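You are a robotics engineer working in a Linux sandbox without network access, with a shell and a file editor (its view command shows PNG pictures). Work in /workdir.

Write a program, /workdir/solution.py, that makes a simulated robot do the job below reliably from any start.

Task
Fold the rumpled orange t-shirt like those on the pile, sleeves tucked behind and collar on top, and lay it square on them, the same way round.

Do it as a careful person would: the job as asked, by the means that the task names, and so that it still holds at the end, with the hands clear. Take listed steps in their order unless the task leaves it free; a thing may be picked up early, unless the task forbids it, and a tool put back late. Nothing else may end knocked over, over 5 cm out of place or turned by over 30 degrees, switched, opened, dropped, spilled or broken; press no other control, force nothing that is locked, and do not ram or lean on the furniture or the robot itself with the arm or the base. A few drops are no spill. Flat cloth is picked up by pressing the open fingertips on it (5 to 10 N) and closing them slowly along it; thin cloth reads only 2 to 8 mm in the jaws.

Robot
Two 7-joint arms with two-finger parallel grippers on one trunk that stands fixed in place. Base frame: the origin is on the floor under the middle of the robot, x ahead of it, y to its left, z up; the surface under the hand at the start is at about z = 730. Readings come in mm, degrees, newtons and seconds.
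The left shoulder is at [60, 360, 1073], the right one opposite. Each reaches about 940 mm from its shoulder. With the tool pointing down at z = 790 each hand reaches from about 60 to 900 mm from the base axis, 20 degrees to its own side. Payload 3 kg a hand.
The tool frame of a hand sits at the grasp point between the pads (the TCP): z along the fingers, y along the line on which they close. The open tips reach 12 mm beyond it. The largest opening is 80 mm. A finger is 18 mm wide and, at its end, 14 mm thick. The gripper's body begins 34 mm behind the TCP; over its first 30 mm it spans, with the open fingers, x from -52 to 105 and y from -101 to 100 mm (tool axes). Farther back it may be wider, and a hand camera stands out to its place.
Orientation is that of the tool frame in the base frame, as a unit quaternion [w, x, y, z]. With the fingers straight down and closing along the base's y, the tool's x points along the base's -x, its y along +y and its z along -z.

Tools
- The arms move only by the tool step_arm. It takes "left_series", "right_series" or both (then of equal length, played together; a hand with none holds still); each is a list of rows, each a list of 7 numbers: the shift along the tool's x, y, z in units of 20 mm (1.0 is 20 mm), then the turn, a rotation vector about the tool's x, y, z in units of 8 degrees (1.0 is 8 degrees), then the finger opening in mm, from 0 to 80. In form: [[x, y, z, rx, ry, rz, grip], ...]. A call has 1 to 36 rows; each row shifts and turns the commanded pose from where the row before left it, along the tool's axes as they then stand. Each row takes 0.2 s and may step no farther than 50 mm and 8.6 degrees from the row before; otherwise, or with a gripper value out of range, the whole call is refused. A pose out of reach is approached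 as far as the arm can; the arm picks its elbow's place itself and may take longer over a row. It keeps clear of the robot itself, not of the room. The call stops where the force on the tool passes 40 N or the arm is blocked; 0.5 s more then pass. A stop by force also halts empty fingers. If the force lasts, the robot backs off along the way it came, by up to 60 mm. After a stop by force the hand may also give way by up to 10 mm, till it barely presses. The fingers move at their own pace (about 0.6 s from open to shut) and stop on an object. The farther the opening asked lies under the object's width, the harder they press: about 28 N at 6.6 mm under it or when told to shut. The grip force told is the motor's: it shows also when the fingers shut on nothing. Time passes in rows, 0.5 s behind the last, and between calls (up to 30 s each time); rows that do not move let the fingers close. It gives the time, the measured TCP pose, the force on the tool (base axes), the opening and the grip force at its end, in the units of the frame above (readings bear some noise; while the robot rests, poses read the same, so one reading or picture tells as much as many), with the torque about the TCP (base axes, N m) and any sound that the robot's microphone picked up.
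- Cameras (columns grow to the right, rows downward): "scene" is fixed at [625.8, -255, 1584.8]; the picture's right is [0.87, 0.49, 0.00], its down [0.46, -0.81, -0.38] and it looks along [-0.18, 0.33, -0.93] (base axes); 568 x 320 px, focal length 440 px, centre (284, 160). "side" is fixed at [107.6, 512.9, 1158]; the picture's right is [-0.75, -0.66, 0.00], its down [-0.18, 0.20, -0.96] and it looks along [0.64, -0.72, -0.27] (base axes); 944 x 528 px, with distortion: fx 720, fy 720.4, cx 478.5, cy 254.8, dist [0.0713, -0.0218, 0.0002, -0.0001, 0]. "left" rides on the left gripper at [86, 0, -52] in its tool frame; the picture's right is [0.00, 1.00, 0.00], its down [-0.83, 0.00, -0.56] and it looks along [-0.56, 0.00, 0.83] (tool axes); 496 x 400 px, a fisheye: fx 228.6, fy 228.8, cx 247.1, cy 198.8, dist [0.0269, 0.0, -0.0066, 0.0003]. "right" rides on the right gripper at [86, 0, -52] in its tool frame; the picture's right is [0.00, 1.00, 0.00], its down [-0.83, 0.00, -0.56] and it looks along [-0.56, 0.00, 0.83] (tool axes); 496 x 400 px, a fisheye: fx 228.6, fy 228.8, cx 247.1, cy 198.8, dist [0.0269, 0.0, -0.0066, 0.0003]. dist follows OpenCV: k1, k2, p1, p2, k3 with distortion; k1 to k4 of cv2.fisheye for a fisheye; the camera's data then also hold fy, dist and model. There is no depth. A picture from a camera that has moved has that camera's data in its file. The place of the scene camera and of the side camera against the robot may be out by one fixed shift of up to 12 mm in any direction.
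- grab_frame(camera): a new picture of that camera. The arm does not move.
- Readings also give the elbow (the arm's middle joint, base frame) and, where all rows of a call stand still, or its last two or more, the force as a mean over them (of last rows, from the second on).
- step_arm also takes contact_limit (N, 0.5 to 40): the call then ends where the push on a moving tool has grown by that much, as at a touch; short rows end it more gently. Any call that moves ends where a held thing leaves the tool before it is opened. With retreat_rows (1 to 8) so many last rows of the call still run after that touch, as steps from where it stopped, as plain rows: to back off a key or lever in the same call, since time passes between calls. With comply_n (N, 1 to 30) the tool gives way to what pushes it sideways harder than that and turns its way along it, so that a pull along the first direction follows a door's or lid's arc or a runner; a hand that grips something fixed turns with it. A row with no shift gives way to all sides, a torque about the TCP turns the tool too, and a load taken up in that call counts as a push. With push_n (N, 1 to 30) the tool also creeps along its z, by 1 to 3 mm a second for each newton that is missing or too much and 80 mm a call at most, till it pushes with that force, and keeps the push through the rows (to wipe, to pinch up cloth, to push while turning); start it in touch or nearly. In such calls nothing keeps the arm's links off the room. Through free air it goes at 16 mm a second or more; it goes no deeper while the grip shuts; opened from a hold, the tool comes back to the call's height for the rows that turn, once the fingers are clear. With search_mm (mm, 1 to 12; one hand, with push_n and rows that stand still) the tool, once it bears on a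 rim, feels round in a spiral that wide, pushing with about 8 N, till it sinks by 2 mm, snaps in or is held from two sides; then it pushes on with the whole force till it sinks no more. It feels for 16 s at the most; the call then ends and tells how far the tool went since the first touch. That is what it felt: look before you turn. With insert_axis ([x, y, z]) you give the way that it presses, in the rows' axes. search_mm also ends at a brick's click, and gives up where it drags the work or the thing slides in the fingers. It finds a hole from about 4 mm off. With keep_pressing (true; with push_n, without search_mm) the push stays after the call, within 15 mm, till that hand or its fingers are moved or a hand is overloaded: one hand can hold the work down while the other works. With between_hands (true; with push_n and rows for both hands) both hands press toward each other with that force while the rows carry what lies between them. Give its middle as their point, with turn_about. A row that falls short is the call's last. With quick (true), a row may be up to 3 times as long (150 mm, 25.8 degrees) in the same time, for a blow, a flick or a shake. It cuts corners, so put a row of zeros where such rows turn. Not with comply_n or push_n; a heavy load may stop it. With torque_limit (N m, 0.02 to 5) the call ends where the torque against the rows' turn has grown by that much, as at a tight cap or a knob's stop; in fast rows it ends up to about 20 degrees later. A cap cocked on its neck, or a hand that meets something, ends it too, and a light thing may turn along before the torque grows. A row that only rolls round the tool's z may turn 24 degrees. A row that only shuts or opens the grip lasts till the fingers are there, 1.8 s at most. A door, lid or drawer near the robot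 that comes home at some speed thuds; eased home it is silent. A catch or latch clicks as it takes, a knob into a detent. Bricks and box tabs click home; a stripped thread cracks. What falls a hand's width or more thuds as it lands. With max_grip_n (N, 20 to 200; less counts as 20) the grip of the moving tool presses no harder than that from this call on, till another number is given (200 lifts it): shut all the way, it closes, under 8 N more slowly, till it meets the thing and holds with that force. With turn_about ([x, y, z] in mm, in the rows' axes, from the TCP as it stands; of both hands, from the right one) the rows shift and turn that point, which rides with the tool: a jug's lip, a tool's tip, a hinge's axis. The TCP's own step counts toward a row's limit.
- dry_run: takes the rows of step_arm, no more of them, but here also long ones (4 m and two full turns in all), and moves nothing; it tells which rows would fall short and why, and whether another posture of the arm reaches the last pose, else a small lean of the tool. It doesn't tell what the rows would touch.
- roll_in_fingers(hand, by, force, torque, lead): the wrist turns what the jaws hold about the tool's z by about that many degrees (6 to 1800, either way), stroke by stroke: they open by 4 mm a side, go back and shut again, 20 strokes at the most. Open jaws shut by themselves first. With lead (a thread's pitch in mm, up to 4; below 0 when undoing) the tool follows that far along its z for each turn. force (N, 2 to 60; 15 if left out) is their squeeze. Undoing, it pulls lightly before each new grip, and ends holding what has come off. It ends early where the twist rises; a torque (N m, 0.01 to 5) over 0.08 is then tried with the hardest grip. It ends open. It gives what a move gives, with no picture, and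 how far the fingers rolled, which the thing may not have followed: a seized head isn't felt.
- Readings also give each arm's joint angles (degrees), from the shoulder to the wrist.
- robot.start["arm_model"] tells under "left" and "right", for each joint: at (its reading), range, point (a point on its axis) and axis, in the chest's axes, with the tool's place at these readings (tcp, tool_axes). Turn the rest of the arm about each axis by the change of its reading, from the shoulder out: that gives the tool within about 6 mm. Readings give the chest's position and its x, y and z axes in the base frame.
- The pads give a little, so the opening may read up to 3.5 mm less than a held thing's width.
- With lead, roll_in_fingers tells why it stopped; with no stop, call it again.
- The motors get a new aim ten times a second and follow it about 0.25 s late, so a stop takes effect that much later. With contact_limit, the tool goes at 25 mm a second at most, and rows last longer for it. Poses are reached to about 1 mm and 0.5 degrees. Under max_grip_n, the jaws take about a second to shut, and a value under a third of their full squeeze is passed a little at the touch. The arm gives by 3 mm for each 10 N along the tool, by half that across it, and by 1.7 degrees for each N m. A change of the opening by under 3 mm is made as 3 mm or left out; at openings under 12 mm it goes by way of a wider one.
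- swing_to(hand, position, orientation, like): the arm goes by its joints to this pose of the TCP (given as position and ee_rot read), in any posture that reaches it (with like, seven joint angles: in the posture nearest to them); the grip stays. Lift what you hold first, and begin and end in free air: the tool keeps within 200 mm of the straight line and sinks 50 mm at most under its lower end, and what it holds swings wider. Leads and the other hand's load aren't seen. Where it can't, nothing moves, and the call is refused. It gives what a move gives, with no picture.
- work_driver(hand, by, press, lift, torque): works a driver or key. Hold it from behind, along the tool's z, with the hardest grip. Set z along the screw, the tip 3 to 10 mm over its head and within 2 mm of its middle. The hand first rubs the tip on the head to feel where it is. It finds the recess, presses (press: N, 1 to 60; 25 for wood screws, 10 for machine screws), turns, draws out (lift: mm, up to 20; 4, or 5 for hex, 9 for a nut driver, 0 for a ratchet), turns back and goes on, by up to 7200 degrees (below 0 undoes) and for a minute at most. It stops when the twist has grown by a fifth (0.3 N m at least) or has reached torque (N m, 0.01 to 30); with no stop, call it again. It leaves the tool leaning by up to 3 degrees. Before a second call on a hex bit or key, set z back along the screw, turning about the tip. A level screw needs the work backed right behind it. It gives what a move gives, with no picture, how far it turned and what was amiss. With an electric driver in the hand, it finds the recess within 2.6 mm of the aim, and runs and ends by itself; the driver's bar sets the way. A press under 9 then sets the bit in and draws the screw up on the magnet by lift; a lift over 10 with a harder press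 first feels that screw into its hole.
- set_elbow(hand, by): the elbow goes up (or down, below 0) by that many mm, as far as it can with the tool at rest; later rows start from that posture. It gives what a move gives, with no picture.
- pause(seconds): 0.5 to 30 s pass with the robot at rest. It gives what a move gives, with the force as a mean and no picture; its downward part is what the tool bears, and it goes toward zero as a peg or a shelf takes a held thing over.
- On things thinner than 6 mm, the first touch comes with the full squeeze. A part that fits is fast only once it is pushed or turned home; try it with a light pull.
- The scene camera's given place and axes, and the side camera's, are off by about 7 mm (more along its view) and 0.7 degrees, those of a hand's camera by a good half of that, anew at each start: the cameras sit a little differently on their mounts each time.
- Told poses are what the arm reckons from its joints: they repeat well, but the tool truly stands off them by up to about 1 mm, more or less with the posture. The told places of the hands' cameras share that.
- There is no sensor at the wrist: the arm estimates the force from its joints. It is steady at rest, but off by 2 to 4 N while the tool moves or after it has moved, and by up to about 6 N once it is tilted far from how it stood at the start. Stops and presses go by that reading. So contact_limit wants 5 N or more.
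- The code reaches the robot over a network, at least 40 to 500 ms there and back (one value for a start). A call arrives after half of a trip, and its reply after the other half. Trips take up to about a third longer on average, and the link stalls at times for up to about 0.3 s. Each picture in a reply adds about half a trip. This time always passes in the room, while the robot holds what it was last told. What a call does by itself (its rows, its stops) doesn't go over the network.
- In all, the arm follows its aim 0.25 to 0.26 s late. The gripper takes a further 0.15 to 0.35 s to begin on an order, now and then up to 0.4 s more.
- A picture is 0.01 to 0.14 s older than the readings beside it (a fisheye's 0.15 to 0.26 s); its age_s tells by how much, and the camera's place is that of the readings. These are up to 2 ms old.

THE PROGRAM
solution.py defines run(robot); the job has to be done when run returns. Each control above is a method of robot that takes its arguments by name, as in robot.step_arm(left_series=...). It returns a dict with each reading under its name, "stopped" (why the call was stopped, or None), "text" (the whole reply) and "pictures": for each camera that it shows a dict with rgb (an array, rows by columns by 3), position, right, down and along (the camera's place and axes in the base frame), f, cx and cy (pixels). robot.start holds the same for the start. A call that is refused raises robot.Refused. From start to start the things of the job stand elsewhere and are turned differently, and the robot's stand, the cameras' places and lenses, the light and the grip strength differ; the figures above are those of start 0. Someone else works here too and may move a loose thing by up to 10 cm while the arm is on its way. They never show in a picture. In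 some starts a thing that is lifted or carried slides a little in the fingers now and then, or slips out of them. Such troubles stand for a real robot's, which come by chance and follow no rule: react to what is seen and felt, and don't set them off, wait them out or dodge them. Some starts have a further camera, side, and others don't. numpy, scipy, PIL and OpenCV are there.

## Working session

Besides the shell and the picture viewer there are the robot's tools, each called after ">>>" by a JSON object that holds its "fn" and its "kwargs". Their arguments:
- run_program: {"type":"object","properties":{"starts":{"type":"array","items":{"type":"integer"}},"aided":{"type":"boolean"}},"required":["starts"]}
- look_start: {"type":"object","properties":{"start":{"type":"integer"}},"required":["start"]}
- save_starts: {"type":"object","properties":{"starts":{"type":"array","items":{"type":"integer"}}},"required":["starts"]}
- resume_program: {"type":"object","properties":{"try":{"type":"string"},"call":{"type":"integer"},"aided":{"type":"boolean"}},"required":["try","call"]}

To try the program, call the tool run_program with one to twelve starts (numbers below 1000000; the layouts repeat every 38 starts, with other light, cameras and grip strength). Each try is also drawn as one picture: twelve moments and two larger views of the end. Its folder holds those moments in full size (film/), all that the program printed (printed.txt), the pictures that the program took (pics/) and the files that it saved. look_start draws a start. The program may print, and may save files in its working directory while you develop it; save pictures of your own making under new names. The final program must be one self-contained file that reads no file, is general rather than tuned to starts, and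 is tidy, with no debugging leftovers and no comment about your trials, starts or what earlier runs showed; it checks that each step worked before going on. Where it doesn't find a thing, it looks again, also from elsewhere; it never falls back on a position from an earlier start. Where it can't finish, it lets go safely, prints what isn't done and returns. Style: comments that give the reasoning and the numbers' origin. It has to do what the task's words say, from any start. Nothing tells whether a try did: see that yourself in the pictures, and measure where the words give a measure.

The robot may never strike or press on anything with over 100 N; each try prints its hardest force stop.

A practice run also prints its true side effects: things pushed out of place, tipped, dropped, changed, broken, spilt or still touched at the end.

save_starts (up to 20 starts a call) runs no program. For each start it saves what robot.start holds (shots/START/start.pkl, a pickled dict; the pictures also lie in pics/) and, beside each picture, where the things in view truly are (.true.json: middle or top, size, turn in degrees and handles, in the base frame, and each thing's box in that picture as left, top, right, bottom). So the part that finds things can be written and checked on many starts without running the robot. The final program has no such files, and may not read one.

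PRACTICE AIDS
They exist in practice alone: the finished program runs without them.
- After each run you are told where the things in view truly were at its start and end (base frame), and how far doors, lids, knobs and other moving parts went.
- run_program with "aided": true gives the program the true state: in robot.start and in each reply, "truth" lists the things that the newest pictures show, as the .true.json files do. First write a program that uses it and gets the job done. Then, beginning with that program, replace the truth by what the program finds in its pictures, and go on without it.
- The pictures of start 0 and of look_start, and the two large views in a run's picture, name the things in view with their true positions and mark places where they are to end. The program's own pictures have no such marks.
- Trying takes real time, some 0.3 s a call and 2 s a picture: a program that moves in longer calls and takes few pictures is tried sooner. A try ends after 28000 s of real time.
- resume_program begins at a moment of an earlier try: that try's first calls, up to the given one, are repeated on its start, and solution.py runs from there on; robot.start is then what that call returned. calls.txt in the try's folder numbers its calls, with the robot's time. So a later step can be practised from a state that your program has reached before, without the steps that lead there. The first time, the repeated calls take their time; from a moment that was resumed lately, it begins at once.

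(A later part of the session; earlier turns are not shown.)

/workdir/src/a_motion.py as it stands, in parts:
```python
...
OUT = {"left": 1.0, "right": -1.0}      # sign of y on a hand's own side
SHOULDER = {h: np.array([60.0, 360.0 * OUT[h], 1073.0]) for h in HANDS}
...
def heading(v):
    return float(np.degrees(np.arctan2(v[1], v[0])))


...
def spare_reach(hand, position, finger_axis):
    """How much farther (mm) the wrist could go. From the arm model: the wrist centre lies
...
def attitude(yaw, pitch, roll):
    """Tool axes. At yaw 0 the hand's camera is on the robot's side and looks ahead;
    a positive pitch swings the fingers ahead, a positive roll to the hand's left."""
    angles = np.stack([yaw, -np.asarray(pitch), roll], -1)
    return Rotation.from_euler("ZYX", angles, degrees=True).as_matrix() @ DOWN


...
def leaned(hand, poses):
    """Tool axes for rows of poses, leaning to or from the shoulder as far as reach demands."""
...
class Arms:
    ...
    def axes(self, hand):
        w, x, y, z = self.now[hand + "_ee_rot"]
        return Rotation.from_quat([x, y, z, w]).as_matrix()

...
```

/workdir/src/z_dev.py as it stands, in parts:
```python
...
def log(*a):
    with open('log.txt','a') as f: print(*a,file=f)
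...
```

View /workdir/view/b.jpg

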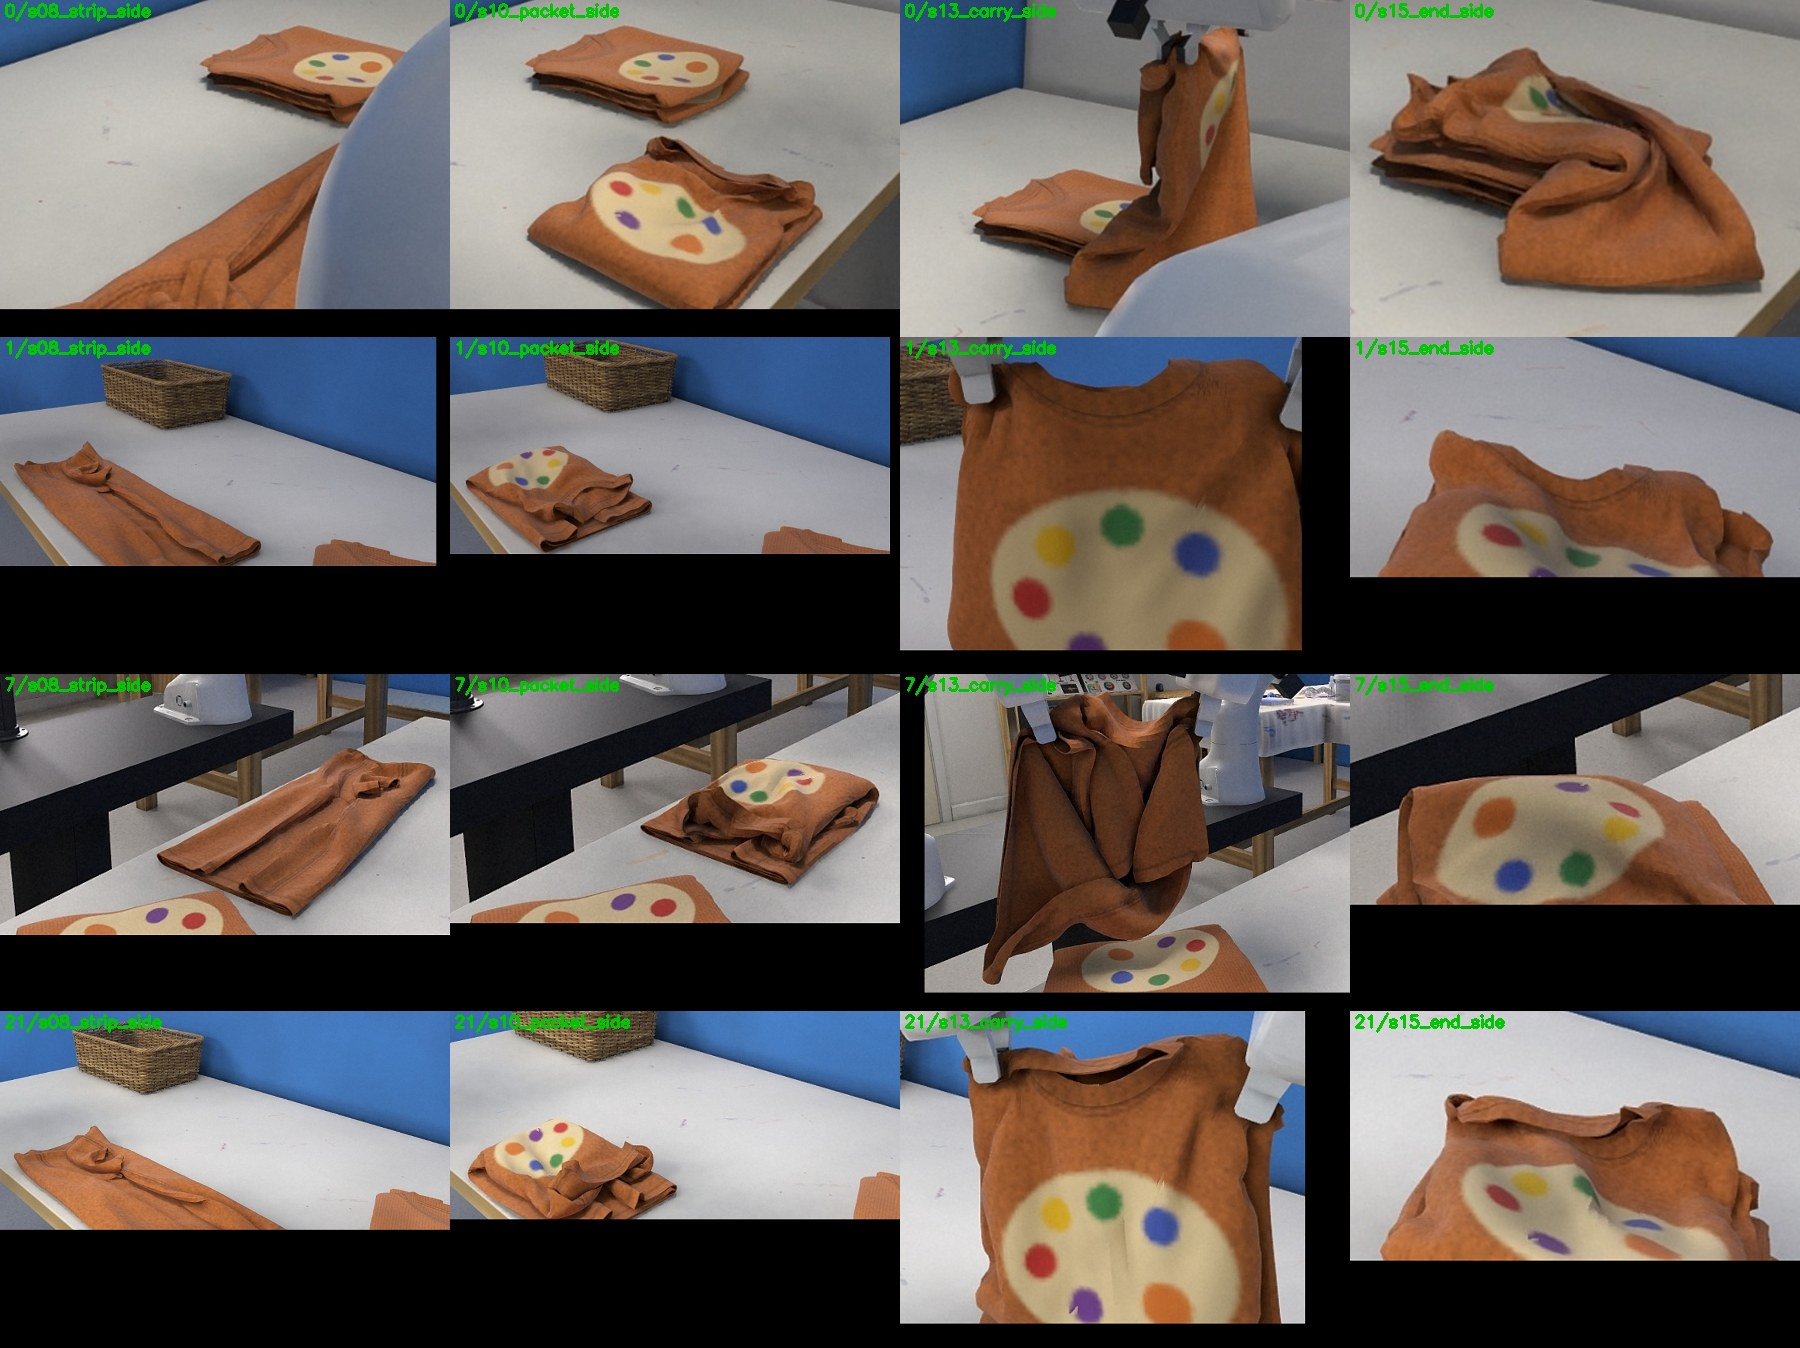

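View /workdir/view/a.jpg

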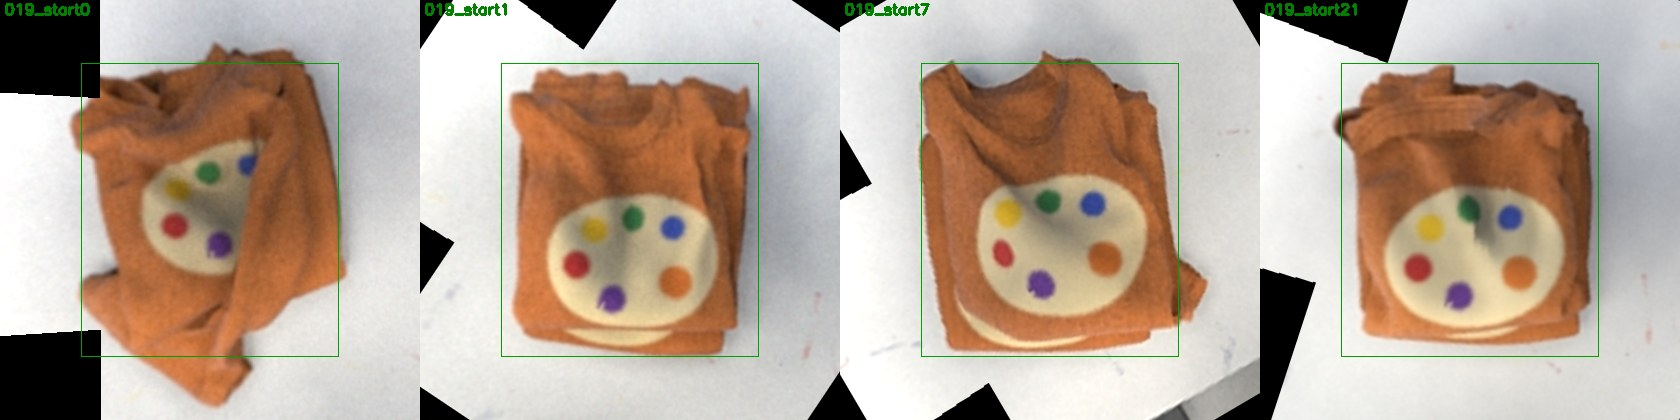

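```bash
cd /workdir && for s in 0 1 7 21 11; do echo "== $s"; grep -A7 -E '^PERFORM (fold_in_half|carry)' runs/019_start$s/log.txt | grep -B1 -E 'push_n' | sed 's/ q\[[^]]*\]//g' | cut -c1-200; done; echo; grep -A12 '^PERFORM fold_in_half' runs/019_start35/log.txt | cut -c1-330; echo; grep -B3 -A14 '^PERFORM carry' runs/019_start11/log.txt | cut -c1-300; grep -E '^(near|pile|shove|route)' runs/019_start11/log.txt; python3 -c "
import pickle,numpy as np
L=pickle.load(open('dev/layouts.pkl','rb'))
for n in sorted(L,key=lambda n:L[n][0]): print(n,round(L[n][0]),np.round(L[n][1]).astype(int).tolist(),round(L[n][2]),end=' | ')"
```

```text
== 0
#74 [1177s t=193.2] step 6  | l [540,210,750] F[0,0,-1] w51.8 | r [380,210,749] F[0,1,2] w51.8 
#75 [1216s t=197.3] step 4 {'push_n': 7.0} | l [539,210,747] F[1,-2,7] w4.6 | r [381,211,747] F[1,0,7] w5.0 
--
#107 [1367s t=264.2] step 6  | l [531,-142,754] F[1,-2,3] w49.8 | r [371,-131,754] F[0,0,2] w49.5 
#108 [1424s t=270.7] step 4 {'push_n': 7.0} | l [532,-143,752] F[-1,-3,7] w6.3 | r [374,-131,748] F[-1,1,7] w3.6 
== 1
#75 [1273s t=203.7] step 6  | l [630,244,749] F[-1,0,1] w52.1 | r [471,226,750] F[0,1,0] w51.7 
#76 [1327s t=210.2] step 4 {'push_n': 7.0} | l [631,241,748] F[-1,-1,7] w6.9 | r [475,226,746] F[0,-1,8] w5.2 
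--
#107 [1469s t=266.5] step 6  | l [655,-32,754] F[0,0,3] w50.0 | r [494,-48,754] F[-2,1,0] w50.0 
#108 [1506s t=270.4] step 4 {'push_n': 7.0} | l [654,-32,751] F[-2,0,8] w8.8 | r [497,-47,748] F[0,1,7] w3.8 
== 7
#73 [1265s t=183.8] step 6  | l [576,293,749] F[-1,0,1] w52.0 | r [416,278,750] F[0,-2,-1] w52.0 
#74 [1320s t=190.0] step 4 {'push_n': 7.0} | l [575,293,747] F[-2,-2,8] w7.2 | r [419,279,745] F[0,-3,6] w5.2 
--
#106 [1442s t=241.5] step 6  | l [608,-69,753] F[-1,0,1] w59.6 | r [448,-87,753] F[0,-3,1] w59.6 
#107 [1500s t=247.7] step 4 {'push_n': 7.0} | l [605,-69,748] F[-1,2,8] w6.4 | r [450,-86,748] F[-2,-2,6] w6.0 
== 21
#77 [1318s t=211.3] step 6  | l [630,193,749] F[-1,-1,0] w52.0 | r [470,188,749] F[1,0,1] w51.6 
#78 [1354s t=217.8] step 4 {'push_n': 7.0} | l [630,192,747] F[0,0,6] w6.5 | r [473,189,746] F[0,0,7] w4.8 
--
#117 [1497s t=296.9] step 6  | l [630,-68,754] F[-2,0,2] w60.0 | r [469,-72,754] F[2,-1,2] w59.8 
#118 [1523s t=300.1] step 4 {'push_n': 7.0} | l [630,-68,753] F[0,0,7] w8.0 | r [472,-71,747] F[0,0,7] w6.2 
== 11
#73 [1173s t=160.3] step 6  | l [695,303,749] F[-1,2,3] w51.9 | r [535,302,750] F[0,0,1] w51.9 
#74 [1232s t=166.5] step 4 {'push_n': 7.0} | l [696,303,747] F[0,3,7] w4.6 | r [538,303,748] F[0,-2,7] w6.5 
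--
#128 [1440s t=251.4] step 6  | l [688,72,755] F[-1,1,4] w59.7 | r [526,76,753] F[2,1,-1] w60.0 
#129 [1494s t=257.7] step 4 {'push_n': 7.0} | l [688,72,754] F[-2,2,8] w4.1 | r [531,77,748] F[1,0,8] w7.8 

PERFORM fold_in_half 36 {(0.5, 0.5): inf}
#72 [1162s t=163.2] step 4  | l [528,347,829] F[-1,-2,-1] w52.1 q[-45,26,45,132,-24,46,-156] | r [370,330,830] F[0,0,0] w52.1 q[55,53,18,77,-36,49,82] 
#73 [1163s t=164.3] step 2  | l [529,347,794] F[1,-2,-1] w52.1 q[-42,31,40,131,-28,43,-153] | r [370,330,795] F[-2,0,-1] w52.1 q[56,57,16,76,-36,47,83] 
#74 [1172s t=166.2] step 6  | l [529,347,750] F[0,-2,2] w52.1 q[-38,37,35,129,-33,39,-150] | r [370,330,749] F[0,-2,1] w52.1 q[57,62,15,73,-37,44,84] 
#75 [1224s t=172.4] step 4 {'push_n': 7.0} | l [529,346,749] F[-1,-3,7] w5.1 q[-38,37,35,129,-33,39,-150] | r [372,331,746] F[0,-1,7] w4.9 q[57,63,15,72,-37,44,84] 
pinched {'left': 5.1, 'right': 4.9}
#76 [1254s t=175.7] step 14  | l [546,168,953] F[1,-1,-1] w4.9 q[-35,19,57,121,-11,61,-145] | r [389,150,952] F[-1,-1,-1] w4.3 q[39,16,20,119,-26,40,72] 
#77 [1296s t=178.9] step 14  | l [569,-23,796] F[1,-2,-2] w4.9 q[0,52,41,95,-28,56,-124] | r [410,-37,796] F[1,0,-1] w4.3 q[36,21,1,142,-58,9,88] stopped in row 14 (left hand): the force on the tool passed its limit at 40 N (the readings are from after the stop); the commanded pose is now the measured one
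TROUBLE a move fell short: stopped in row 14 (left hand): the force on the tool passed its limit at 40 N (the readings are from after the stop); the commanded pose is now the measured one ['run', 'work', 'fold_in_half', 'perform', 'act', 'follow', 'move', '_play']
#78 [1309s t=180.5] step 1  | r [409,-36,796] F[-1,0,0] w59.9 q[36,21,1,142,-58,9,88] 
#79 [1339s t=184.3] step 16  | r [429,-561,1129] F[0,0,0] w59.9 q[23,-35,-44,134,-24,75,-98] 
#80 [1354s t=186.4] swin 0 {'hand': 'right'} | r [430,-560,1130] F[0,0,0] w59.9 q[-26,-25,-2,135,-1,69,-118] 
#81 [1383s t=190.4] step 17  | l [558,147,1250] F[1,-4,-2] w4.3 q[-24,-4,45,95,3,88,-69] 

#123 dry left hand would fall short: row 15, 16, 17, 18 (row 15: the arm is stretched; short by 14.0 mm and 5.0 degrees; another posture of the arm reaches the last pose)
#124 [1421s t=243.9] swin 0 {'hand': 'left'} | l [688,202,950] F[0,0,0] w59.5 q[5,33,11,88,-3,73,-166] 
#125 [1423s t=245.6] swin 0 {'hand': 'right'} | r [528,-54,950] F[1,1,-4] w60.0 q[-16,12,50,131,-32,33,59] 
PERFORM carry 19 {(0.5, 0.5): 15, (0.0, 0.5): 15, (0.5, 0.0): 15, (0.5, 1.0): 15, (1.0, 0.5): 15, (0.0, 0.0): 15, (0.0, 1.0): 15, (1.0, 0.0): 15, (1.0, 1.0): 15}
#126 [1424s t=247.8] step 4  | l [687,72,830] F[0,0,-2] w59.5 q[14,50,13,77,-5,66,-155] | r [528,77,831] F[0,-1,-2] w60.0 q[11,39,34,110,-55,37,84] 
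#127 [1426s t=248.9] step 2  | l [688,72,798] F[-1,0,0] w59.5 q[14,54,12,76,-6,64,-156] | r [527,76,797] F[1,0,-1] w60.0 q[12,43,33,109,-59,36,87] 
#128 [1440s t=251.4] step 6  | l [688,72,755] F[-1,1,4] w59.7 q[15,59,12,74,-6,61,-156] | r [526,76,753] F[2,1,-1] w60.0 q[15,48,29,106,-63,33,90] 
#129 [1494s t=257.7] step 4 {'push_n': 7.0} | l [688,72,754] F[-2,2,8] w4.1 q[14,59,12,75,-6,61,-156] | r [531,77,748] F[1,0,8] w7.8 q[16,49,28,105,-63,32,90] 
pinched {'left': 4.1, 'right': 7.8}
#130 [1560s t=265.7] step 32  | l [694,-46,1007] F[0,0,-1] w3.7 q[-4,57,59,66,-34,76,-71] | r [622,-187,1009] F[1,1,-1] w7.1 q[-58,28,78,121,-25,45,-30] 
#131 pic side corners=[[727,-59,983],[649,-19,982],[566,-195,846],[625,-208,992]] top_z=1037 own_corners=[[707,-87,995],[662,-164,990],[663,-58,944],[686,-84,939]] lies_open=0.1 neck=[625,-74,976] P[754,-167]-27 P[752,-171]-29
#132 pic scene corners=[[727,-59,983],[649,-19,982],[568,-196,845],[625,-208,992]] top_z=1037 own_corners=[[707,-87,995],[662,-164,990],[664,-58,944],[687,-84,939]] lies_open=0.1 neck=[625,-74,976] P[754,-167]-27 P[752,-171]-29
#133 [1600s t=269.8] step 17  | l [841,-121,853] F[-1,-1,2] w3.7 q[18,97,57,25,-38,15,-101] | r [780,-268,837] F[0,0,-2] w7.1 q[-30,53,41,95,-50,31,-27]  left hand out of reach, approached as far as the arm can: row 15 (row 15: joint 2 at its end (1 is at the shoulder); short by 19.0 mm and 1.0 degr
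TROUBLE a move fell short: out of reach ['run', 'work', 'carry', 'perform', 'act', 'follow', 'move', '_play']
#134 [1610s t=271.3] step 1  | r [780,-268,837] F[1,0,-2] w59.7 q[-30,53,41,95,-50,31,-27] 
#135 [1634s t=274.7] step 14  | r [429,-560,1128] F[3,1,-3] w59.7 q[-138,49,126,132,-38,83,-85] 
#136 [1663s t=279.4] swin 0 {'hand': 'right'} | r [430,-560,1130] F[2,0,-1] w59.7 q[-27,-24,-1,135,-1,69,-118] 
#137 [1675s t=281.0] step 36  | l [840,-118,856] F[-1,-1,9] w3.7 q[21,98,65,27,5,-1,-155]  left hand out of reach, approached as far as the arm can: row 3 (row 3: joint 2 at its end (1 is at the shoulder); short by 2.0 mm and 8.0 degrees)
near 487.0 pile [ 800. -304.] -28.4 yc 125 xn 517.0
route 420 [(-41, 240)]
pile [ 804. -303.] -28.2
route 1251 [(-41, 140), (0, 80)]
shove -41 140 right 15 [ 859. -449.  747.]
pile [ 757. -168.] -27.2
route 1178 []
route 1792 [(180, np.float64(102.87682501261493))]
shove 180 103 right 0 [615. -95. 747.]
route 1729 []
6 186 [484, -540] 10 | 10 190 [381, -311] -3 | 17 190 [405, -424] 21 | 28 190 [391, -209] -12 | 29 238 [580, -500] -11 | 14 240 [490, -420] -8 | 18 240 [482, -465] -22 | 26 240 [479, -245] 10 | 25 246 [459, -276] -28 | 3 280 [583, -421] 18 | 23 284 [588, -497] -19 | 24 290 [668, -465] -16 | 27 294 [626, -390] -18 | 8 296 [668, -239] -2 | 4 324 [672, -410] -18 | 15 336 [576, -468] 14 | 35 336 [680, -269] -20 | 0 340 [686, -355] 1 | 9 342 [682, -355] -5 | 31 342 [631, -445] -7 | 37 346 [647, -403] 8 | 13 360 [650, -586] 16 | 5 380 [625, -501] 5 | 36 382 [692, -453] 24 | 16 384 [568, -424] 1 | 7 386 [614, -321] -31 | 20 386 [638, -348] -3 | 30 388 [763, -345] -2 | 22 390 [746, -331] -27 | 32 390 [718, -432] -27 | 34 400 [592, -444] 19 | 19 404 [733, -364] 12 | 33 406 [749, -349] -29 | 1 432 [703, -377] 31 | 21 450 [760, -403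] 16 | 2 456 [668, -204] -28 | 11 488 [801, -301] -28 | 
```

```bash
cd /workdir && python3 dev/sheet.py 019 3,10,13,35 'd.._(diag|lie)' 7 300 0.45; grep -E 'pic right' runs/019_start21/log.txt | sed -n 4,8p | cut -c1-420
```

```text
#106 pic right corners=[[637,-120,742],[641,101,746],[452,100,737],[458,-116,745]] top_z=792 own_corners=[[582,-115,740],[527,-107,736],[610,-4,756],[599,2,739]] lies_open=0.25 neck=[572,-46,764] P[687,-281]19 P[693,-282]16
#127 pic right corners=[[804,-336,781],[773,-168,767],[564,-230,787],[644,-403,779]] top_z=843 own_corners=[[784,-207,783],[792,-274,777],[686,-214,794],[677,-225,781]] lies_open=0.23 neck=[739,-235,806] P[687,-281]19 P[693,-282]16
#139 pic right corners=[[840,-464,780],[821,-295,768],[606,-343,787],[675,-521,778]] top_z=843 own_corners=[[828,-335,783],[832,-401,777],[729,-335,794],[720,-346,781]] lies_open=0.23 neck=[781,-359,806] P[726,-401]15 P[732,-400]13
#147 pic right corners=[[872,-443,780],[839,-275,768],[629,-342,787],[713,-513,778]] top_z=842 own_corners=[[849,-314,783],[859,-380,777],[751,-323,794],[742,-334,781]] lies_open=0.23 neck=[805,-343,806] P[753,-390]20 P[760,-390]18
```

View /workdir/view/a.jpg

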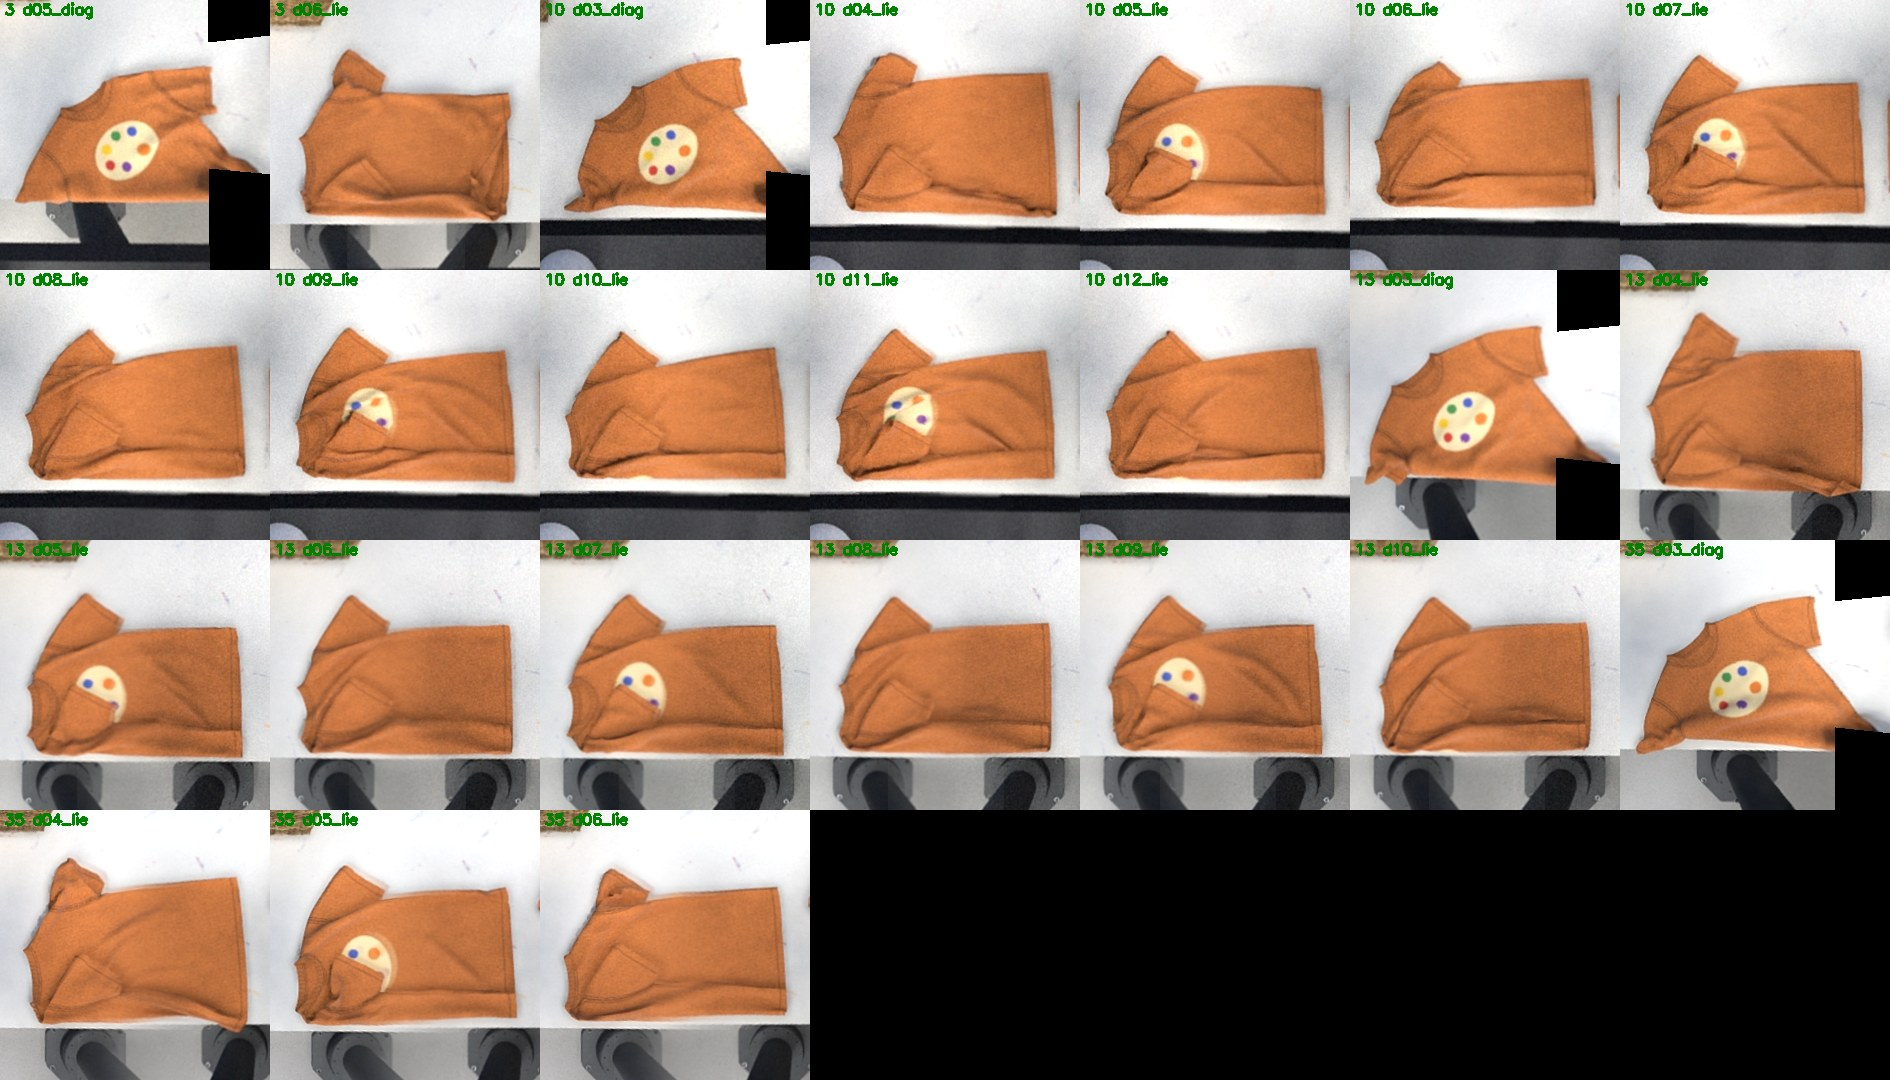

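```bash
cd /workdir && ls dev; for f in dev/kin*.py dev/fk*.py dev/ik*.py; do [ -f $f ] && { echo "--- $f"; head -c 2500 $f; }; done; for s in 6 26 28; do grep -B2 -E '^TROUBLE' runs/019_start$s/log.txt | head -2 | cut -c1-260;  grep ' dry ' runs/019_start$s/log.txt | tail -1 | cut -c1-260; done
```

```text
a_motion_014.py
a_motion_015.py
a_motion_017.py
b3_finding_018.py
build.sh
c_job_010.py
c_job_014.py
c_job_015.py
c_job_016.py
c_job_017.py
c_job_018.py
cam.py
crop.py
ends.py
fails.sh
fake.py
fake2.py
fake3.py
fake_script.py
hang.py
layouts.pkl
layouts.py
lib0.py
mont.py
routes.py
score.py
sheet.py
show.py
sol_008.py
sol_018.py
stages.py
summ.py
t1.py
t10.py
t2.py
t3.py
t4.py
t5.py
t6.py
t7.py
t8.py
t9.py
v1.py
v2.py
v3.py
v4.py
x_push.py
x_rehearse.py
zoom.py
#85 [1460s t=208.4] step 3  | l [420,-208,766] F[0,1,0] w40.4 q[8,80,66,85,-62,68,-94] | r [259,-218,766] F[0,1,0] w39.6 q[-11,13,37,168,-49,23,70] 
#86 [1473s t=210.3] step 7  | l [419,-208,778] F[1,1,-1] w40.2 q[3,98,85,84,-83,84,-90] | r [261,-216,779] F[0,-1,-1] w39.6 q[-16,9,45,169,-40,24,63] stopped in row 2 (left hand): the arm was blocked (arm near the other arm); the commanded pose is now the meas
#77 dry every row is in reach
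PERFORM fold_in_half 36 {(0.5, 0.5): 5, (0.0, 0.5): 5, (0.5, 0.0): 5, (0.5, 1.0): 5, (1.0, 0.5): 5, (0.0, 0.0): 5, (0.0, 1.0): 5, (1.0, 0.0): 5, (1.0, 1.0): 5}
#94 [1167s t=205.0] step 4  | l [433,418,886] F[1,1,-2] w51.6 q[-9,-2,0,150,-2,46,-182] | r [276,279,886] F[1,-1,-1] w52.0 q[54,35,22,101,-35,47,92] stopped in row 4 (left hand): the arm was blocked (arm near the other arm); the commanded pose is now the measu
#91 dry right hand would fall short: row 5, 6, 7, 8, 9, 10 (row 5: the arm would meet the robot's body; short by 6.0 mm and 0.0 degrees; another posture of the arm reaches the last pose)
PERFORM fold_in_half 36 {(0.5, 0.5): 3, (0.0, 0.5): 3, (0.5, 0.0): 3, (0.5, 1.0): 3, (1.0, 0.5): 3, (0.0, 0.0): 3, (0.0, 1.0): 3, (1.0, 0.0): 3, (1.0, 1.0): 3}
#92 [1165s t=182.2] step 4  | l [411,467,905] F[-2,1,-1] w52.1 q[14,-8,-30,152,-10,49,-186] | r [255,292,904] F[1,2,0] w52.1 q[57,34,22,98,-34,50,94] stopped in row 3 (left hand): the arm was blocked (arm near the other arm); the commanded pose is now the meas
#89 dry right hand would fall short: row 3, 4, 5 (row 3: the arm would meet the robot's body; short by 17.0 mm and 0.0 degrees; another posture of the arm reaches the last pose)
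```

```bash
cd /workdir && ls shots | head -3 && cat > dev/kin.py <<'EOF'
"capsule model of the two arms"
import pickle,glob,numpy as np
from scipy.spatial.transform import Rotation as R
S=pickle.load(open(sorted(glob.glob('/workdir/shots/*/start.pkl'))[0],'rb')); M=S['arm_model']; C=np.array(S['chest position'])
def fk(h,q):
    m=M[h]; J=m['joints'] if 'joints' in m else m
    Rm,t=np.eye(3),np.zeros(3); P=[];A=[]
    for j,a in zip(J,q):
        p=Rm@np.array(j['point'])+t; ax=Rm@np.array(j['axis']); P.append(p+C); A.append(ax)
        r=R.from_rotvec(ax*np.radians(a-j['at'])).as_matrix(); Rm=r@Rm; t=r@(t-p)+p
    return np.array(P),np.array(A),Rm@np.array(m['tcp'])+t+C,Rm@np.array(m['tool_axes']).T
if __name__=='__main__':
    print({k:(v if k!='joints' else '') for k,v in M['left'].items()}); 
    for j in M['left']['joints']: print(j)
    P,A,t,r=fk('left',[-9,-2,0,150,-2,46,-182]); print(P.round(),t.round(),r.round(2))
EOF
python3 dev/kin.py
```

```text
0
1
10
{'at': [11.86, 2.26, 5.05, 117.65, -0.23, 60.11, 17.09], 'range': [[-164.0, 164.0], [-99.0, 99.0], [-164.0, 164.0], [6.0, 174.0], [-164.0, 164.0], [-33.0, 179.0], [-209.0, 119.0]], 'point': [[60.0, 360.0, 0.0], [60.0, 360.0, 0.0], [72.2, 357.4, 315.8], [151.1, 333.4, 312.5], [508.8, 224.3, 192.6], [508.8, 224.3, 192.6], [592.9, 198.5, 85.6]], 'axis': [[0.0, 0.0, -1.0], [0.2056, 0.9786, 0.0], [-0.0387, 0.0081, -0.9992], [0.2908, 0.9568, -0.0035], [-0.8289, 0.2538, 0.4985], [0.2928, 0.9562, 0.0], [0.0002, -0.0001, 1.0]], 'slides': [False, False, False, False, False, False, False], 'tcp': [592.9, 198.5, -14.4], 'tool_axes': [[-1.0, -0.0011, 0.0002], [-0.0011, 1.0, 0.0001], [-0.0002, 0.0001, -1.0]]}Traceback (most recent call last):
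  File "/workdir/dev/kin.py", line 14, in <module>
    for j in M['left']['joints']: print(j)
             ~~~~~~~~~^^^^^^^^^^
KeyError: 'joints'
```

```bash
cd /workdir && cat > dev/kin.py <<'EOF'
"capsule model of the two arms"
import pickle,glob,re,numpy as np
from scipy.spatial.transform import Rotation as R
S=pickle.load(open('/workdir/shots/0/start.pkl','rb')); M=S['arm_model']; C=np.array([0,0,1072.7])
def rot(ax,deg):
    a=np.radians(deg); K=np.array([[0,-ax[2],ax[1]],[ax[2],0,-ax[0]],[-ax[1],ax[0],0]]); return np.eye(3)+np.sin(a)*K+(1-np.cos(a))*K@K
def fk(h,q):
    m=M[h]; Rm,t=np.eye(3),np.zeros(3); P=[];A=[]
    for pt,axis,at,a in zip(m['point'],m['axis'],m['at'],q):
        p=Rm@np.array(pt)+t; ax=Rm@np.array(axis); P.append(p+C); A.append(ax)
        r=rot(ax,a-at); Rm=r@Rm; t=r@(t-p)+p
    return np.array(P),np.array(A),Rm@np.array(m['tcp'])+t+C,Rm@np.array(m['tool_axes']).T
def segs(h,q):
    P,A,t,r=fk(h,q); z=r[:,2]; w=t-207*z
    return {'base':(P[0]-[0,0,330],P[0]),'upper':(P[0],P[2]),'elbow':(P[2],P[3]),'fore':(P[3],P[4]),'w56':(P[4],w),'w7':(w-40*z,t-100*z),
            'hand':(t-65*z+75*r[:,1],t-65*z-75*r[:,1]),'cam':(t-55*z+60*r[:,0],t-55*z+85*r[:,0])}
def sd(a,b):
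    s=np.linspace(0,1,15)[:,None]; return np.linalg.norm((a[0]+s*(a[1]-a[0]))[:,None]-(b[0]+s*(b[1]-b[0]))[None],axis=2).min()
RAD=dict(base=70,upper=65,elbow=65,fore=60,w56=55,w7=48,hand=32,cam=25)
def gaps(ql,qr):
    a,b=segs('left',ql),segs('right',qr)
    return sorted((round(sd(a[i],b[j])-RAD[i]-RAD[j]),i,j) for i in a for j in b)
if __name__=='__main__':
    rows=[]
    for f in glob.glob('/workdir/runs/01[5-9]_start*/log.txt'):
        for l in open(f):
            q=re.findall(r' q(\[[-\d,]+\])',l)
            if len(q)==2: 
                g=gaps(eval(q[0]),eval(q[1]))
                if g[0][0]<90 or 'blocked' in l or 'passed' in l: rows.append((g[0][0],f[14:25],l.split()[0],g[:2],'BLOCKED' if 'other arm' in l else 'FORCE' if 'passed' in l else ''))
    rows.sort()
    for r in rows[:22]: print(*r)
    print('...')
    for r in rows[22:]:
        if r[-1]: print(*r)
EOF
python3 dev/kin.py
```

```text
-20 019_start11 #75 [(-20, 'fore', 'w7'), (-7, 'fore', 'w56')] 
-5 019_start11 #71 [(-5, 'fore', 'w7'), (4, 'fore', 'w56')] 
3 019_start11 #72 [(3, 'fore', 'w7'), (13, 'fore', 'w56')] 
14 019_start11 #74 [(14, 'fore', 'w7'), (24, 'fore', 'w56')] 
15 019_start11 #73 [(15, 'fore', 'w7'), (26, 'fore', 'w56')] 
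16 019_start11 #126 [(16, 'fore', 'w7'), (22, 'fore', 'w56')] 
18 019_start11 #128 [(18, 'fore', 'w7'), (23, 'fore', 'w56')] 
22 017_start28 #117 [(22, 'base', 'cam'), (33, 'base', 'w7')] 
22 019_start21 #79 [(22, 'fore', 'w56'), (23, 'fore', 'w7')] 
23 015_start6/ #116 [(23, 'w7', 'fore'), (30, 'w56', 'fore')] 
24 019_start11 #127 [(24, 'fore', 'w7'), (29, 'fore', 'w56')] 
24 019_start11 #129 [(24, 'fore', 'w7'), (28, 'fore', 'w56')] 
25 015_start6/ #79 [(25, 'base', 'cam'), (31, 'base', 'hand')] 
26 019_start28 #92 [(26, 'base', 'cam'), (39, 'base', 'w56')] BLOCKED
28 018_start1/ #327 [(28, 'fore', 'w7'), (34, 'fore', 'w56')] 
29 015_start28 #81 [(29, 'base', 'cam'), (52, 'base', 'w56')] BLOCKED
31 015_start26 #89 [(31, 'base', 'cam'), (59, 'base', 'w56')] 
32 017_start28 #118 [(32, 'base', 'cam'), (38, 'fore', 'w56')] 
32 018_start21 #163 [(32, 'fore', 'w7'), (40, 'fore', 'w56')] 
33 016_start28 #103 [(33, 'w7', 'w56'), (37, 'w56', 'w56')] BLOCKED
35 018_start21 #164 [(35, 'fore', 'w7'), (40, 'fore', 'w56')] 
35 019_start1/ #77 [(35, 'fore', 'w7'), (36, 'fore', 'w56')] 
...
51 016_start2/ #98 [(51, 'hand', 'w56'), (53, 'hand', 'w7')] BLOCKED
56 019_start26 #94 [(56, 'base', 'cam'), (64, 'base', 'w56')] BLOCKED
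67 019_start6/ #86 [(67, 'fore', 'w56'), (68, 'w56', 'w56')] BLOCKED
91 016_start1/ #98 [(91, 'hand', 'w7'), (95, 'hand', 'fore')] BLOCKED
109 019_start35 #77 [(109, 'fore', 'w56'), (116, 'fore', 'w7')] FORCE
302 018_start25 #220 [(302, 'hand', 'hand'), (331, 'fore', 'w56')] FORCE
305 017_start11 #22 [(305, 'hand', 'hand'), (340, 'hand', 'w7')] FORCE
311 018_start2/ #179 [(311, 'hand', 'hand'), (327, 'hand', 'w7')] FORCE
319 017_start3/ #22 [(319, 'hand', 'hand'), (346, 'hand', 'w7')] FORCE
326 018_start21 #88 [(326, 'hand', 'w7'), (339, 'hand', 'hand')] FORCE
329 018_start28 #23 [(329, 'hand', 'hand'), (352, 'hand', 'w7')] FORCE
331 018_start11 #77 [(331, 'hand', 'hand'), (345, 'hand', 'w7')] FORCE
338 017_start28 #22 [(338, 'hand', 'hand'), (340, 'fore', 'w56')] FORCE
345 018_start26 #23 [(345, 'hand', 'hand'), (363, 'hand', 'w7')] FORCE
355 017_start26 #22 [(355, 'hand', 'hand'), (364, 'hand', 'w7')] FORCE
363 017_start26 #25 [(363, 'hand', 'hand'), (369, 'hand', 'w7')] FORCE
```

```bash
cd /workdir && grep -o 'P\[.*' runs/019_start35/log.txt | uniq; ls runs/019_start35/film; cat >> dev/kin.py <<'EOF'
def ik(h,pos,axes,q0,hold=None):
    "damped least squares from q0; hold: wanted q3"
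    q=np.array(q0,float)
    for it in range(60):
        P,A,t,r=fk(h,q); e=np.r_[pos-t,200*R.from_matrix(axes@r.T).as_rotvec()]
        J=np.radians(1)*np.array([np.r_[np.cross(a,t-p),200*a] for p,a in zip(P,A)]).T
        d=J.T@np.linalg.solve(J@J.T+0.01*np.eye(6),e)
        if hold is not None:
            N=np.eye(7)-np.linalg.pinv(J)@J; d+=N[:,2]*0.5*(hold-q[2])/max(N[2,2],0.05)
        q+=d*min(1,15/max(abs(d).max(),1e-9))
    return q,np.linalg.norm(e)
EOF
cat > dev/t11.py <<'EOF'
import sys; sys.path.insert(0,'/workdir/dev'); sys.path.insert(0,'/workdir')
from kin import *; import solution as S
ql=[0,52,41,95,-28,56,-124]; qr=[36,21,1,142,-58,9,88]
for k in (0,.5,1):
    pl=np.array([569,-23,796])+k*np.array([3,-21,-30]); pr=np.array([410,-37,796])+k*np.array([3,-23,-30])
    ql,e1=ik('left',pl,S.attitude(-174,14,0.),ql); qr,e2=ik('right',pr,S.attitude(6,14,0.),qr); print(ql.round(),qr.round(),round(e1),round(e2),gaps(ql,qr)[:2])
    print({k:(v[0].round().tolist(),v[1].round().tolist()) for k,v in segs('right',qr).items() if k in('fore','w56','cam')})
EOF
python3 dev/t11.py
```

```text
P[680,-269]-20
P[676,-275]-22 P[680,-269]-20
00_0s.png
01_13s.png
02_32s.png
03_45s.png
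04_57s.png
05_81s.png
06_97s.png
07_118s.png
08_135s.png
09_153s.png
10_184s.png
11_200s.png
[   0.   53.   41.   95.  -28.   56. -124.] [ 35.  21.   2. 142. -57.   9.  87.] 0 0 [(105, 'fore', 'w56'), (111, 'fore', 'w7')]
{'fore': ([213.0, -248.0, 1338.0], [365.0, -130.0, 996.0]), 'w56': ([365.0, -130.0, 996.0], [360.0, -42.0, 997.0]), 'cam': ([339.0, -44.0, 835.0], [315.0, -47.0, 829.0])}
[   2.   55.   40.   93.  -29.   56. -123.] [ 37.  23.  -2. 141. -63.   7.  91.] 0 0 [(106, 'fore', 'w56'), (112, 'fore', 'w7')]
{'fore': ([221.0, -241.0, 1331.0], [372.0, -141.0, 982.0]), 'w56': ([372.0, -141.0, 982.0], [362.0, -54.0, 982.0]), 'cam': ([340.0, -56.0, 820.0], [316.0, -59.0, 814.0])}
[   4.   58.   39.   90.  -29.   55. -123.] [ 40.  26.  -7. 141. -68.   4.  96.] 0 0 [(108, 'fore', 'w56'), (112, 'w7', 'w7')]
{'fore': ([228.0, -232.0, 1322.0], [381.0, -151.0, 969.0]), 'w56': ([381.0, -151.0, 969.0], [363.0, -65.0, 967.0]), 'cam': ([342.0, -67.0, 805.0], [318.0, -70.0, 799.0])}
```

```bash
cd /workdir && cat > dev/t11.py <<'EOF'
import sys; sys.path.insert(0,'/workdir/dev'); sys.path.insert(0,'/workdir')
from kin import *; import solution as S
def solve(h,x,y,z,yaw,pitch,q3):
    pose=np.array([[x,y,z,yaw,pitch,0,0.]]); ax=S.leaned(h,pose)[0]; inward=-S.OUT[h]*S.heading(pose[0,:2]-S.SHOULDER[h][:2]); e=q3/75
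    q,err=ik(h,pose[0,:3],ax,[inward-60*e,30+20*e,q3,115,-60*e,45,inward+S.OUT[h]*yaw+20*e],q3)
    return q,err
for near in (190,240,290,340,390,440,488):
    xc=near+np.clip(330-near,30,48)+100
    for y in (-30,230,330,420):
        if y>330 and near>250 : continue
        out=f'{near} y{y:4d}:'
        for L,Rr in ((22,0),(22,6),(14,14),(6,22)):
            ql,e1=solve('left',xc+86,y,755,-180,L,35); qr,e2=solve('right',xc-86,y,755,180,-Rr,5); g=gaps(ql,qr)[0]
            out+=f" | {L},{Rr} gap{g[0]:4d} {g[1][:2]}-{g[2][:2]} q6 {ql[5]:3.0f},{qr[5]:3.0f} sp{S.spare_reach('left',np.array([xc+86,y,755]),S.attitude(-180,L,0.)[:,2]):4.0f}"+('!' if e1+e2>2 else '')
        print(out)
EOF
python3 dev/t11.py
```

```text
190 y -30: | 22,0 gap  54 ha-ca q6  45,  4 sp 204 | 22,6 gap  61 ha-ca q6  45,  7 sp 204 | 14,14 gap  56 w7-ca q6  38, 13 sp 226 | 6,22 gap  52 w7-ca q6  32, 20 sp 246
190 y 230: | 22,0 gap  54 ha-ca q6  38, 30 sp 329 | 22,6 gap  61 ha-ca q6  38, 28 sp 329 | 14,14 gap  56 w7-ca q6  28, 29 sp 357 | 6,22 gap  46 ba-w7 q6  20, 33 sp 383
190 y 330: | 22,0 gap  47 fo-w7 q6  39, 43 sp 346 | 22,6 gap  48 ba-w5 q6  39, 41 sp 346 | 14,14 gap  18 ba-w7 q6  28, 41 sp 376 | 6,22 gap -14 ba-w7 q6  20, 43 sp 403
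190 y 420: | 22,0 gap  44 fo-w7 q6  41, 56 sp 343 | 22,6 gap  32 ba-fo q6  41, 56 sp 343 | 14,14 gap  13 ba-fo q6  30, 58 sp 372 | 6,22 gap  -6 ba-w5 q6  21, 59 sp 399
240 y -30: | 22,0 gap  54 ha-ca q6  51,  7 sp 166 | 22,6 gap  61 ha-ca q6  51,  8 sp 166 | 14,14 gap  56 w7-ca q6  43, 12 sp 190 | 6,22 gap  52 w7-ca q6  36, 19 sp 211
240 y 230: | 22,0 gap  54 ha-ca q6  43, 32 sp 282 | 22,6 gap  61 ha-ca q6  43, 30 sp 282 | 14,14 gap  56 w7-ca q6  34, 30 sp 311 | 6,22 gap  52 w7-ca q6  25, 32 sp 338
240 y 330: | 22,0 gap  39 fo-w7 q6  44, 46 sp 298 | 22,6 gap  61 fo-w7 q6  44, 43 sp 298 | 14,14 gap  56 w7-ca q6  34, 42 sp 327 | 6,22 gap  35 ba-w7 q6  24, 43 sp 355
240 y 420: | 22,0 gap  49 fo-w7 q6  46, 51 sp 295 | 22,6 gap  63 ha-ca q6  46, 51 sp 295 | 14,14 gap  58 ba-fo q6  35, 53 sp 325 | 6,22 gap  34 ba-w7 q6  26, 54 sp 352
290 y -30: | 22,0 gap  54 ha-ca q6  56, 10 sp 133 | 22,6 gap  61 ha-ca q6  56,  8 sp 133 | 14,14 gap  56 w7-ca q6  48, 12 sp 157 | 6,22 gap  52 w7-ca q6  40, 17 sp 180
290 y 230: | 22,0 gap  48 fo-w7 q6  48, 34 sp 242 | 22,6 gap  61 ha-ca q6  48, 31 sp 242 | 14,14 gap  56 w7-ca q6  38, 30 sp 272 | 6,22 gap  52 w7-ca q6  29, 32 sp 299
290 y 330: | 22,0 gap  32 fo-w7 q6  49, 49 sp 257 | 22,6 gap  53 fo-w7 q6  49, 45 sp 257 | 14,14 gap  56 w7-ca q6  38, 43 sp 287 | 6,22 gap  52 w7-ca q6  29, 43 sp 315
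340 y -30: | 22,0 gap  54 ha-ca q6  61, 12 sp 101 | 22,6 gap  61 ha-ca q6  61,  9 sp 101 | 14,14 gap  56 w7-ca q6  52, 11 sp 126 | 6,22 gap  52 w7-ca q6  45, 16 sp 149
340 y 230: | 22,0 gap  41 fo-w7 q6  53, 37 sp 204 | 22,6 gap  61 fo-w7 q6  53, 33 sp 204 | 14,14 gap  56 w7-ca q6  43, 31 sp 234 | 6,22 gap  52 w7-ca q6  33, 32 sp 261
340 y 330: | 22,0 gap  24 fo-w7 q6  54, 52 sp 218 | 22,6 gap  43 fo-w7 q6  54, 48 sp 218 | 14,14 gap  56 w7-ca q6  43, 45 sp 248 | 6,22 gap  52 w7-ca q6  33, 43 sp 276
390 y -30: | 22,0 gap  54 ha-ca q6  69, 16 sp  60 | 22,6 gap  61 ha-ca q6  69, 12 sp  60 | 14,14 gap  56 w7-ca q6  59, 11 sp  85 | 6,22 gap  52 w7-ca q6  50, 15 sp 109
390 y 230: | 22,0 gap  30 fo-w7 q6  60, 40 sp 156 | 22,6 gap  48 fo-w7 q6  60, 36 sp 156 | 14,14 gap  56 w7-ca q6  49, 33 sp 186 | 6,22 gap  52 w7-ca q6  39, 32 sp 214
390 y 330: | 22,0 gap  12 fo-w7 q6  60, 59 sp 168 | 22,6 gap  30 fo-w7 q6  60, 53 sp 168 | 14,14 gap  45 fo-w7 q6  49, 48 sp 199 | 6,22 gap  52 w7-ca q6  38, 45 sp 227
440 y -30: | 22,0 gap  44 fo-w5 q6  80, 20 sp  17 | 22,6 gap  58 fo-w5 q6  80, 15 sp  17 | 14,14 gap  56 w7-ca q6  67, 12 sp  43 | 6,22 gap  52 w7-ca q6  57, 14 sp  68
440 y 230: | 22,0 gap  15 fo-w7 q6  66, 45 sp 108 | 22,6 gap  32 fo-w7 q6  66, 40 sp 108 | 14,14 gap  48 fo-w7 q6  55, 35 sp 137 | 6,22 gap  52 w7-ca q6  45, 33 sp 166
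440 y 330: | 22,0 gap  21 fo-w7 q6  66, 53 sp 119 | 22,6 gap  25 fo-w7 q6  66, 53 sp 119 | 14,14 gap  29 fo-w7 q6  55, 54 sp 149 | 6,22 gap  46 fo-w7 q6  44, 48 sp 178
488 y -30: | 22,0 gap  26 fo-w5 q6  74, 25 sp -25 | 22,6 gap  39 fo-w5 q6  74, 18 sp -25 | 14,14 gap  49 fo-w5 q6  74, 13 sp   2 | 6,22 gap  52 w7-ca q6  65, 14 sp  27
488 y 230: | 22,0 gap  -3 fo-w7 q6  74, 51 sp  61 | 22,6 gap  10 fo-w7 q6  74, 44 sp  61 | 14,14 gap  30 fo-w7 q6  62, 38 sp  91 | 6,22 gap  49 fo-w7 q6  51, 35 sp 119
488 y 330: | 22,0 gap  39 fo-w7 q6  73, 43 sp  72 | 22,6 gap  37 fo-w7 q6  73, 44 sp  72 | 14,14 gap  43 fo-w7 q6  61, 44 sp 102 | 6,22 gap  48 fo-w7 q6  50, 45 sp 131
```

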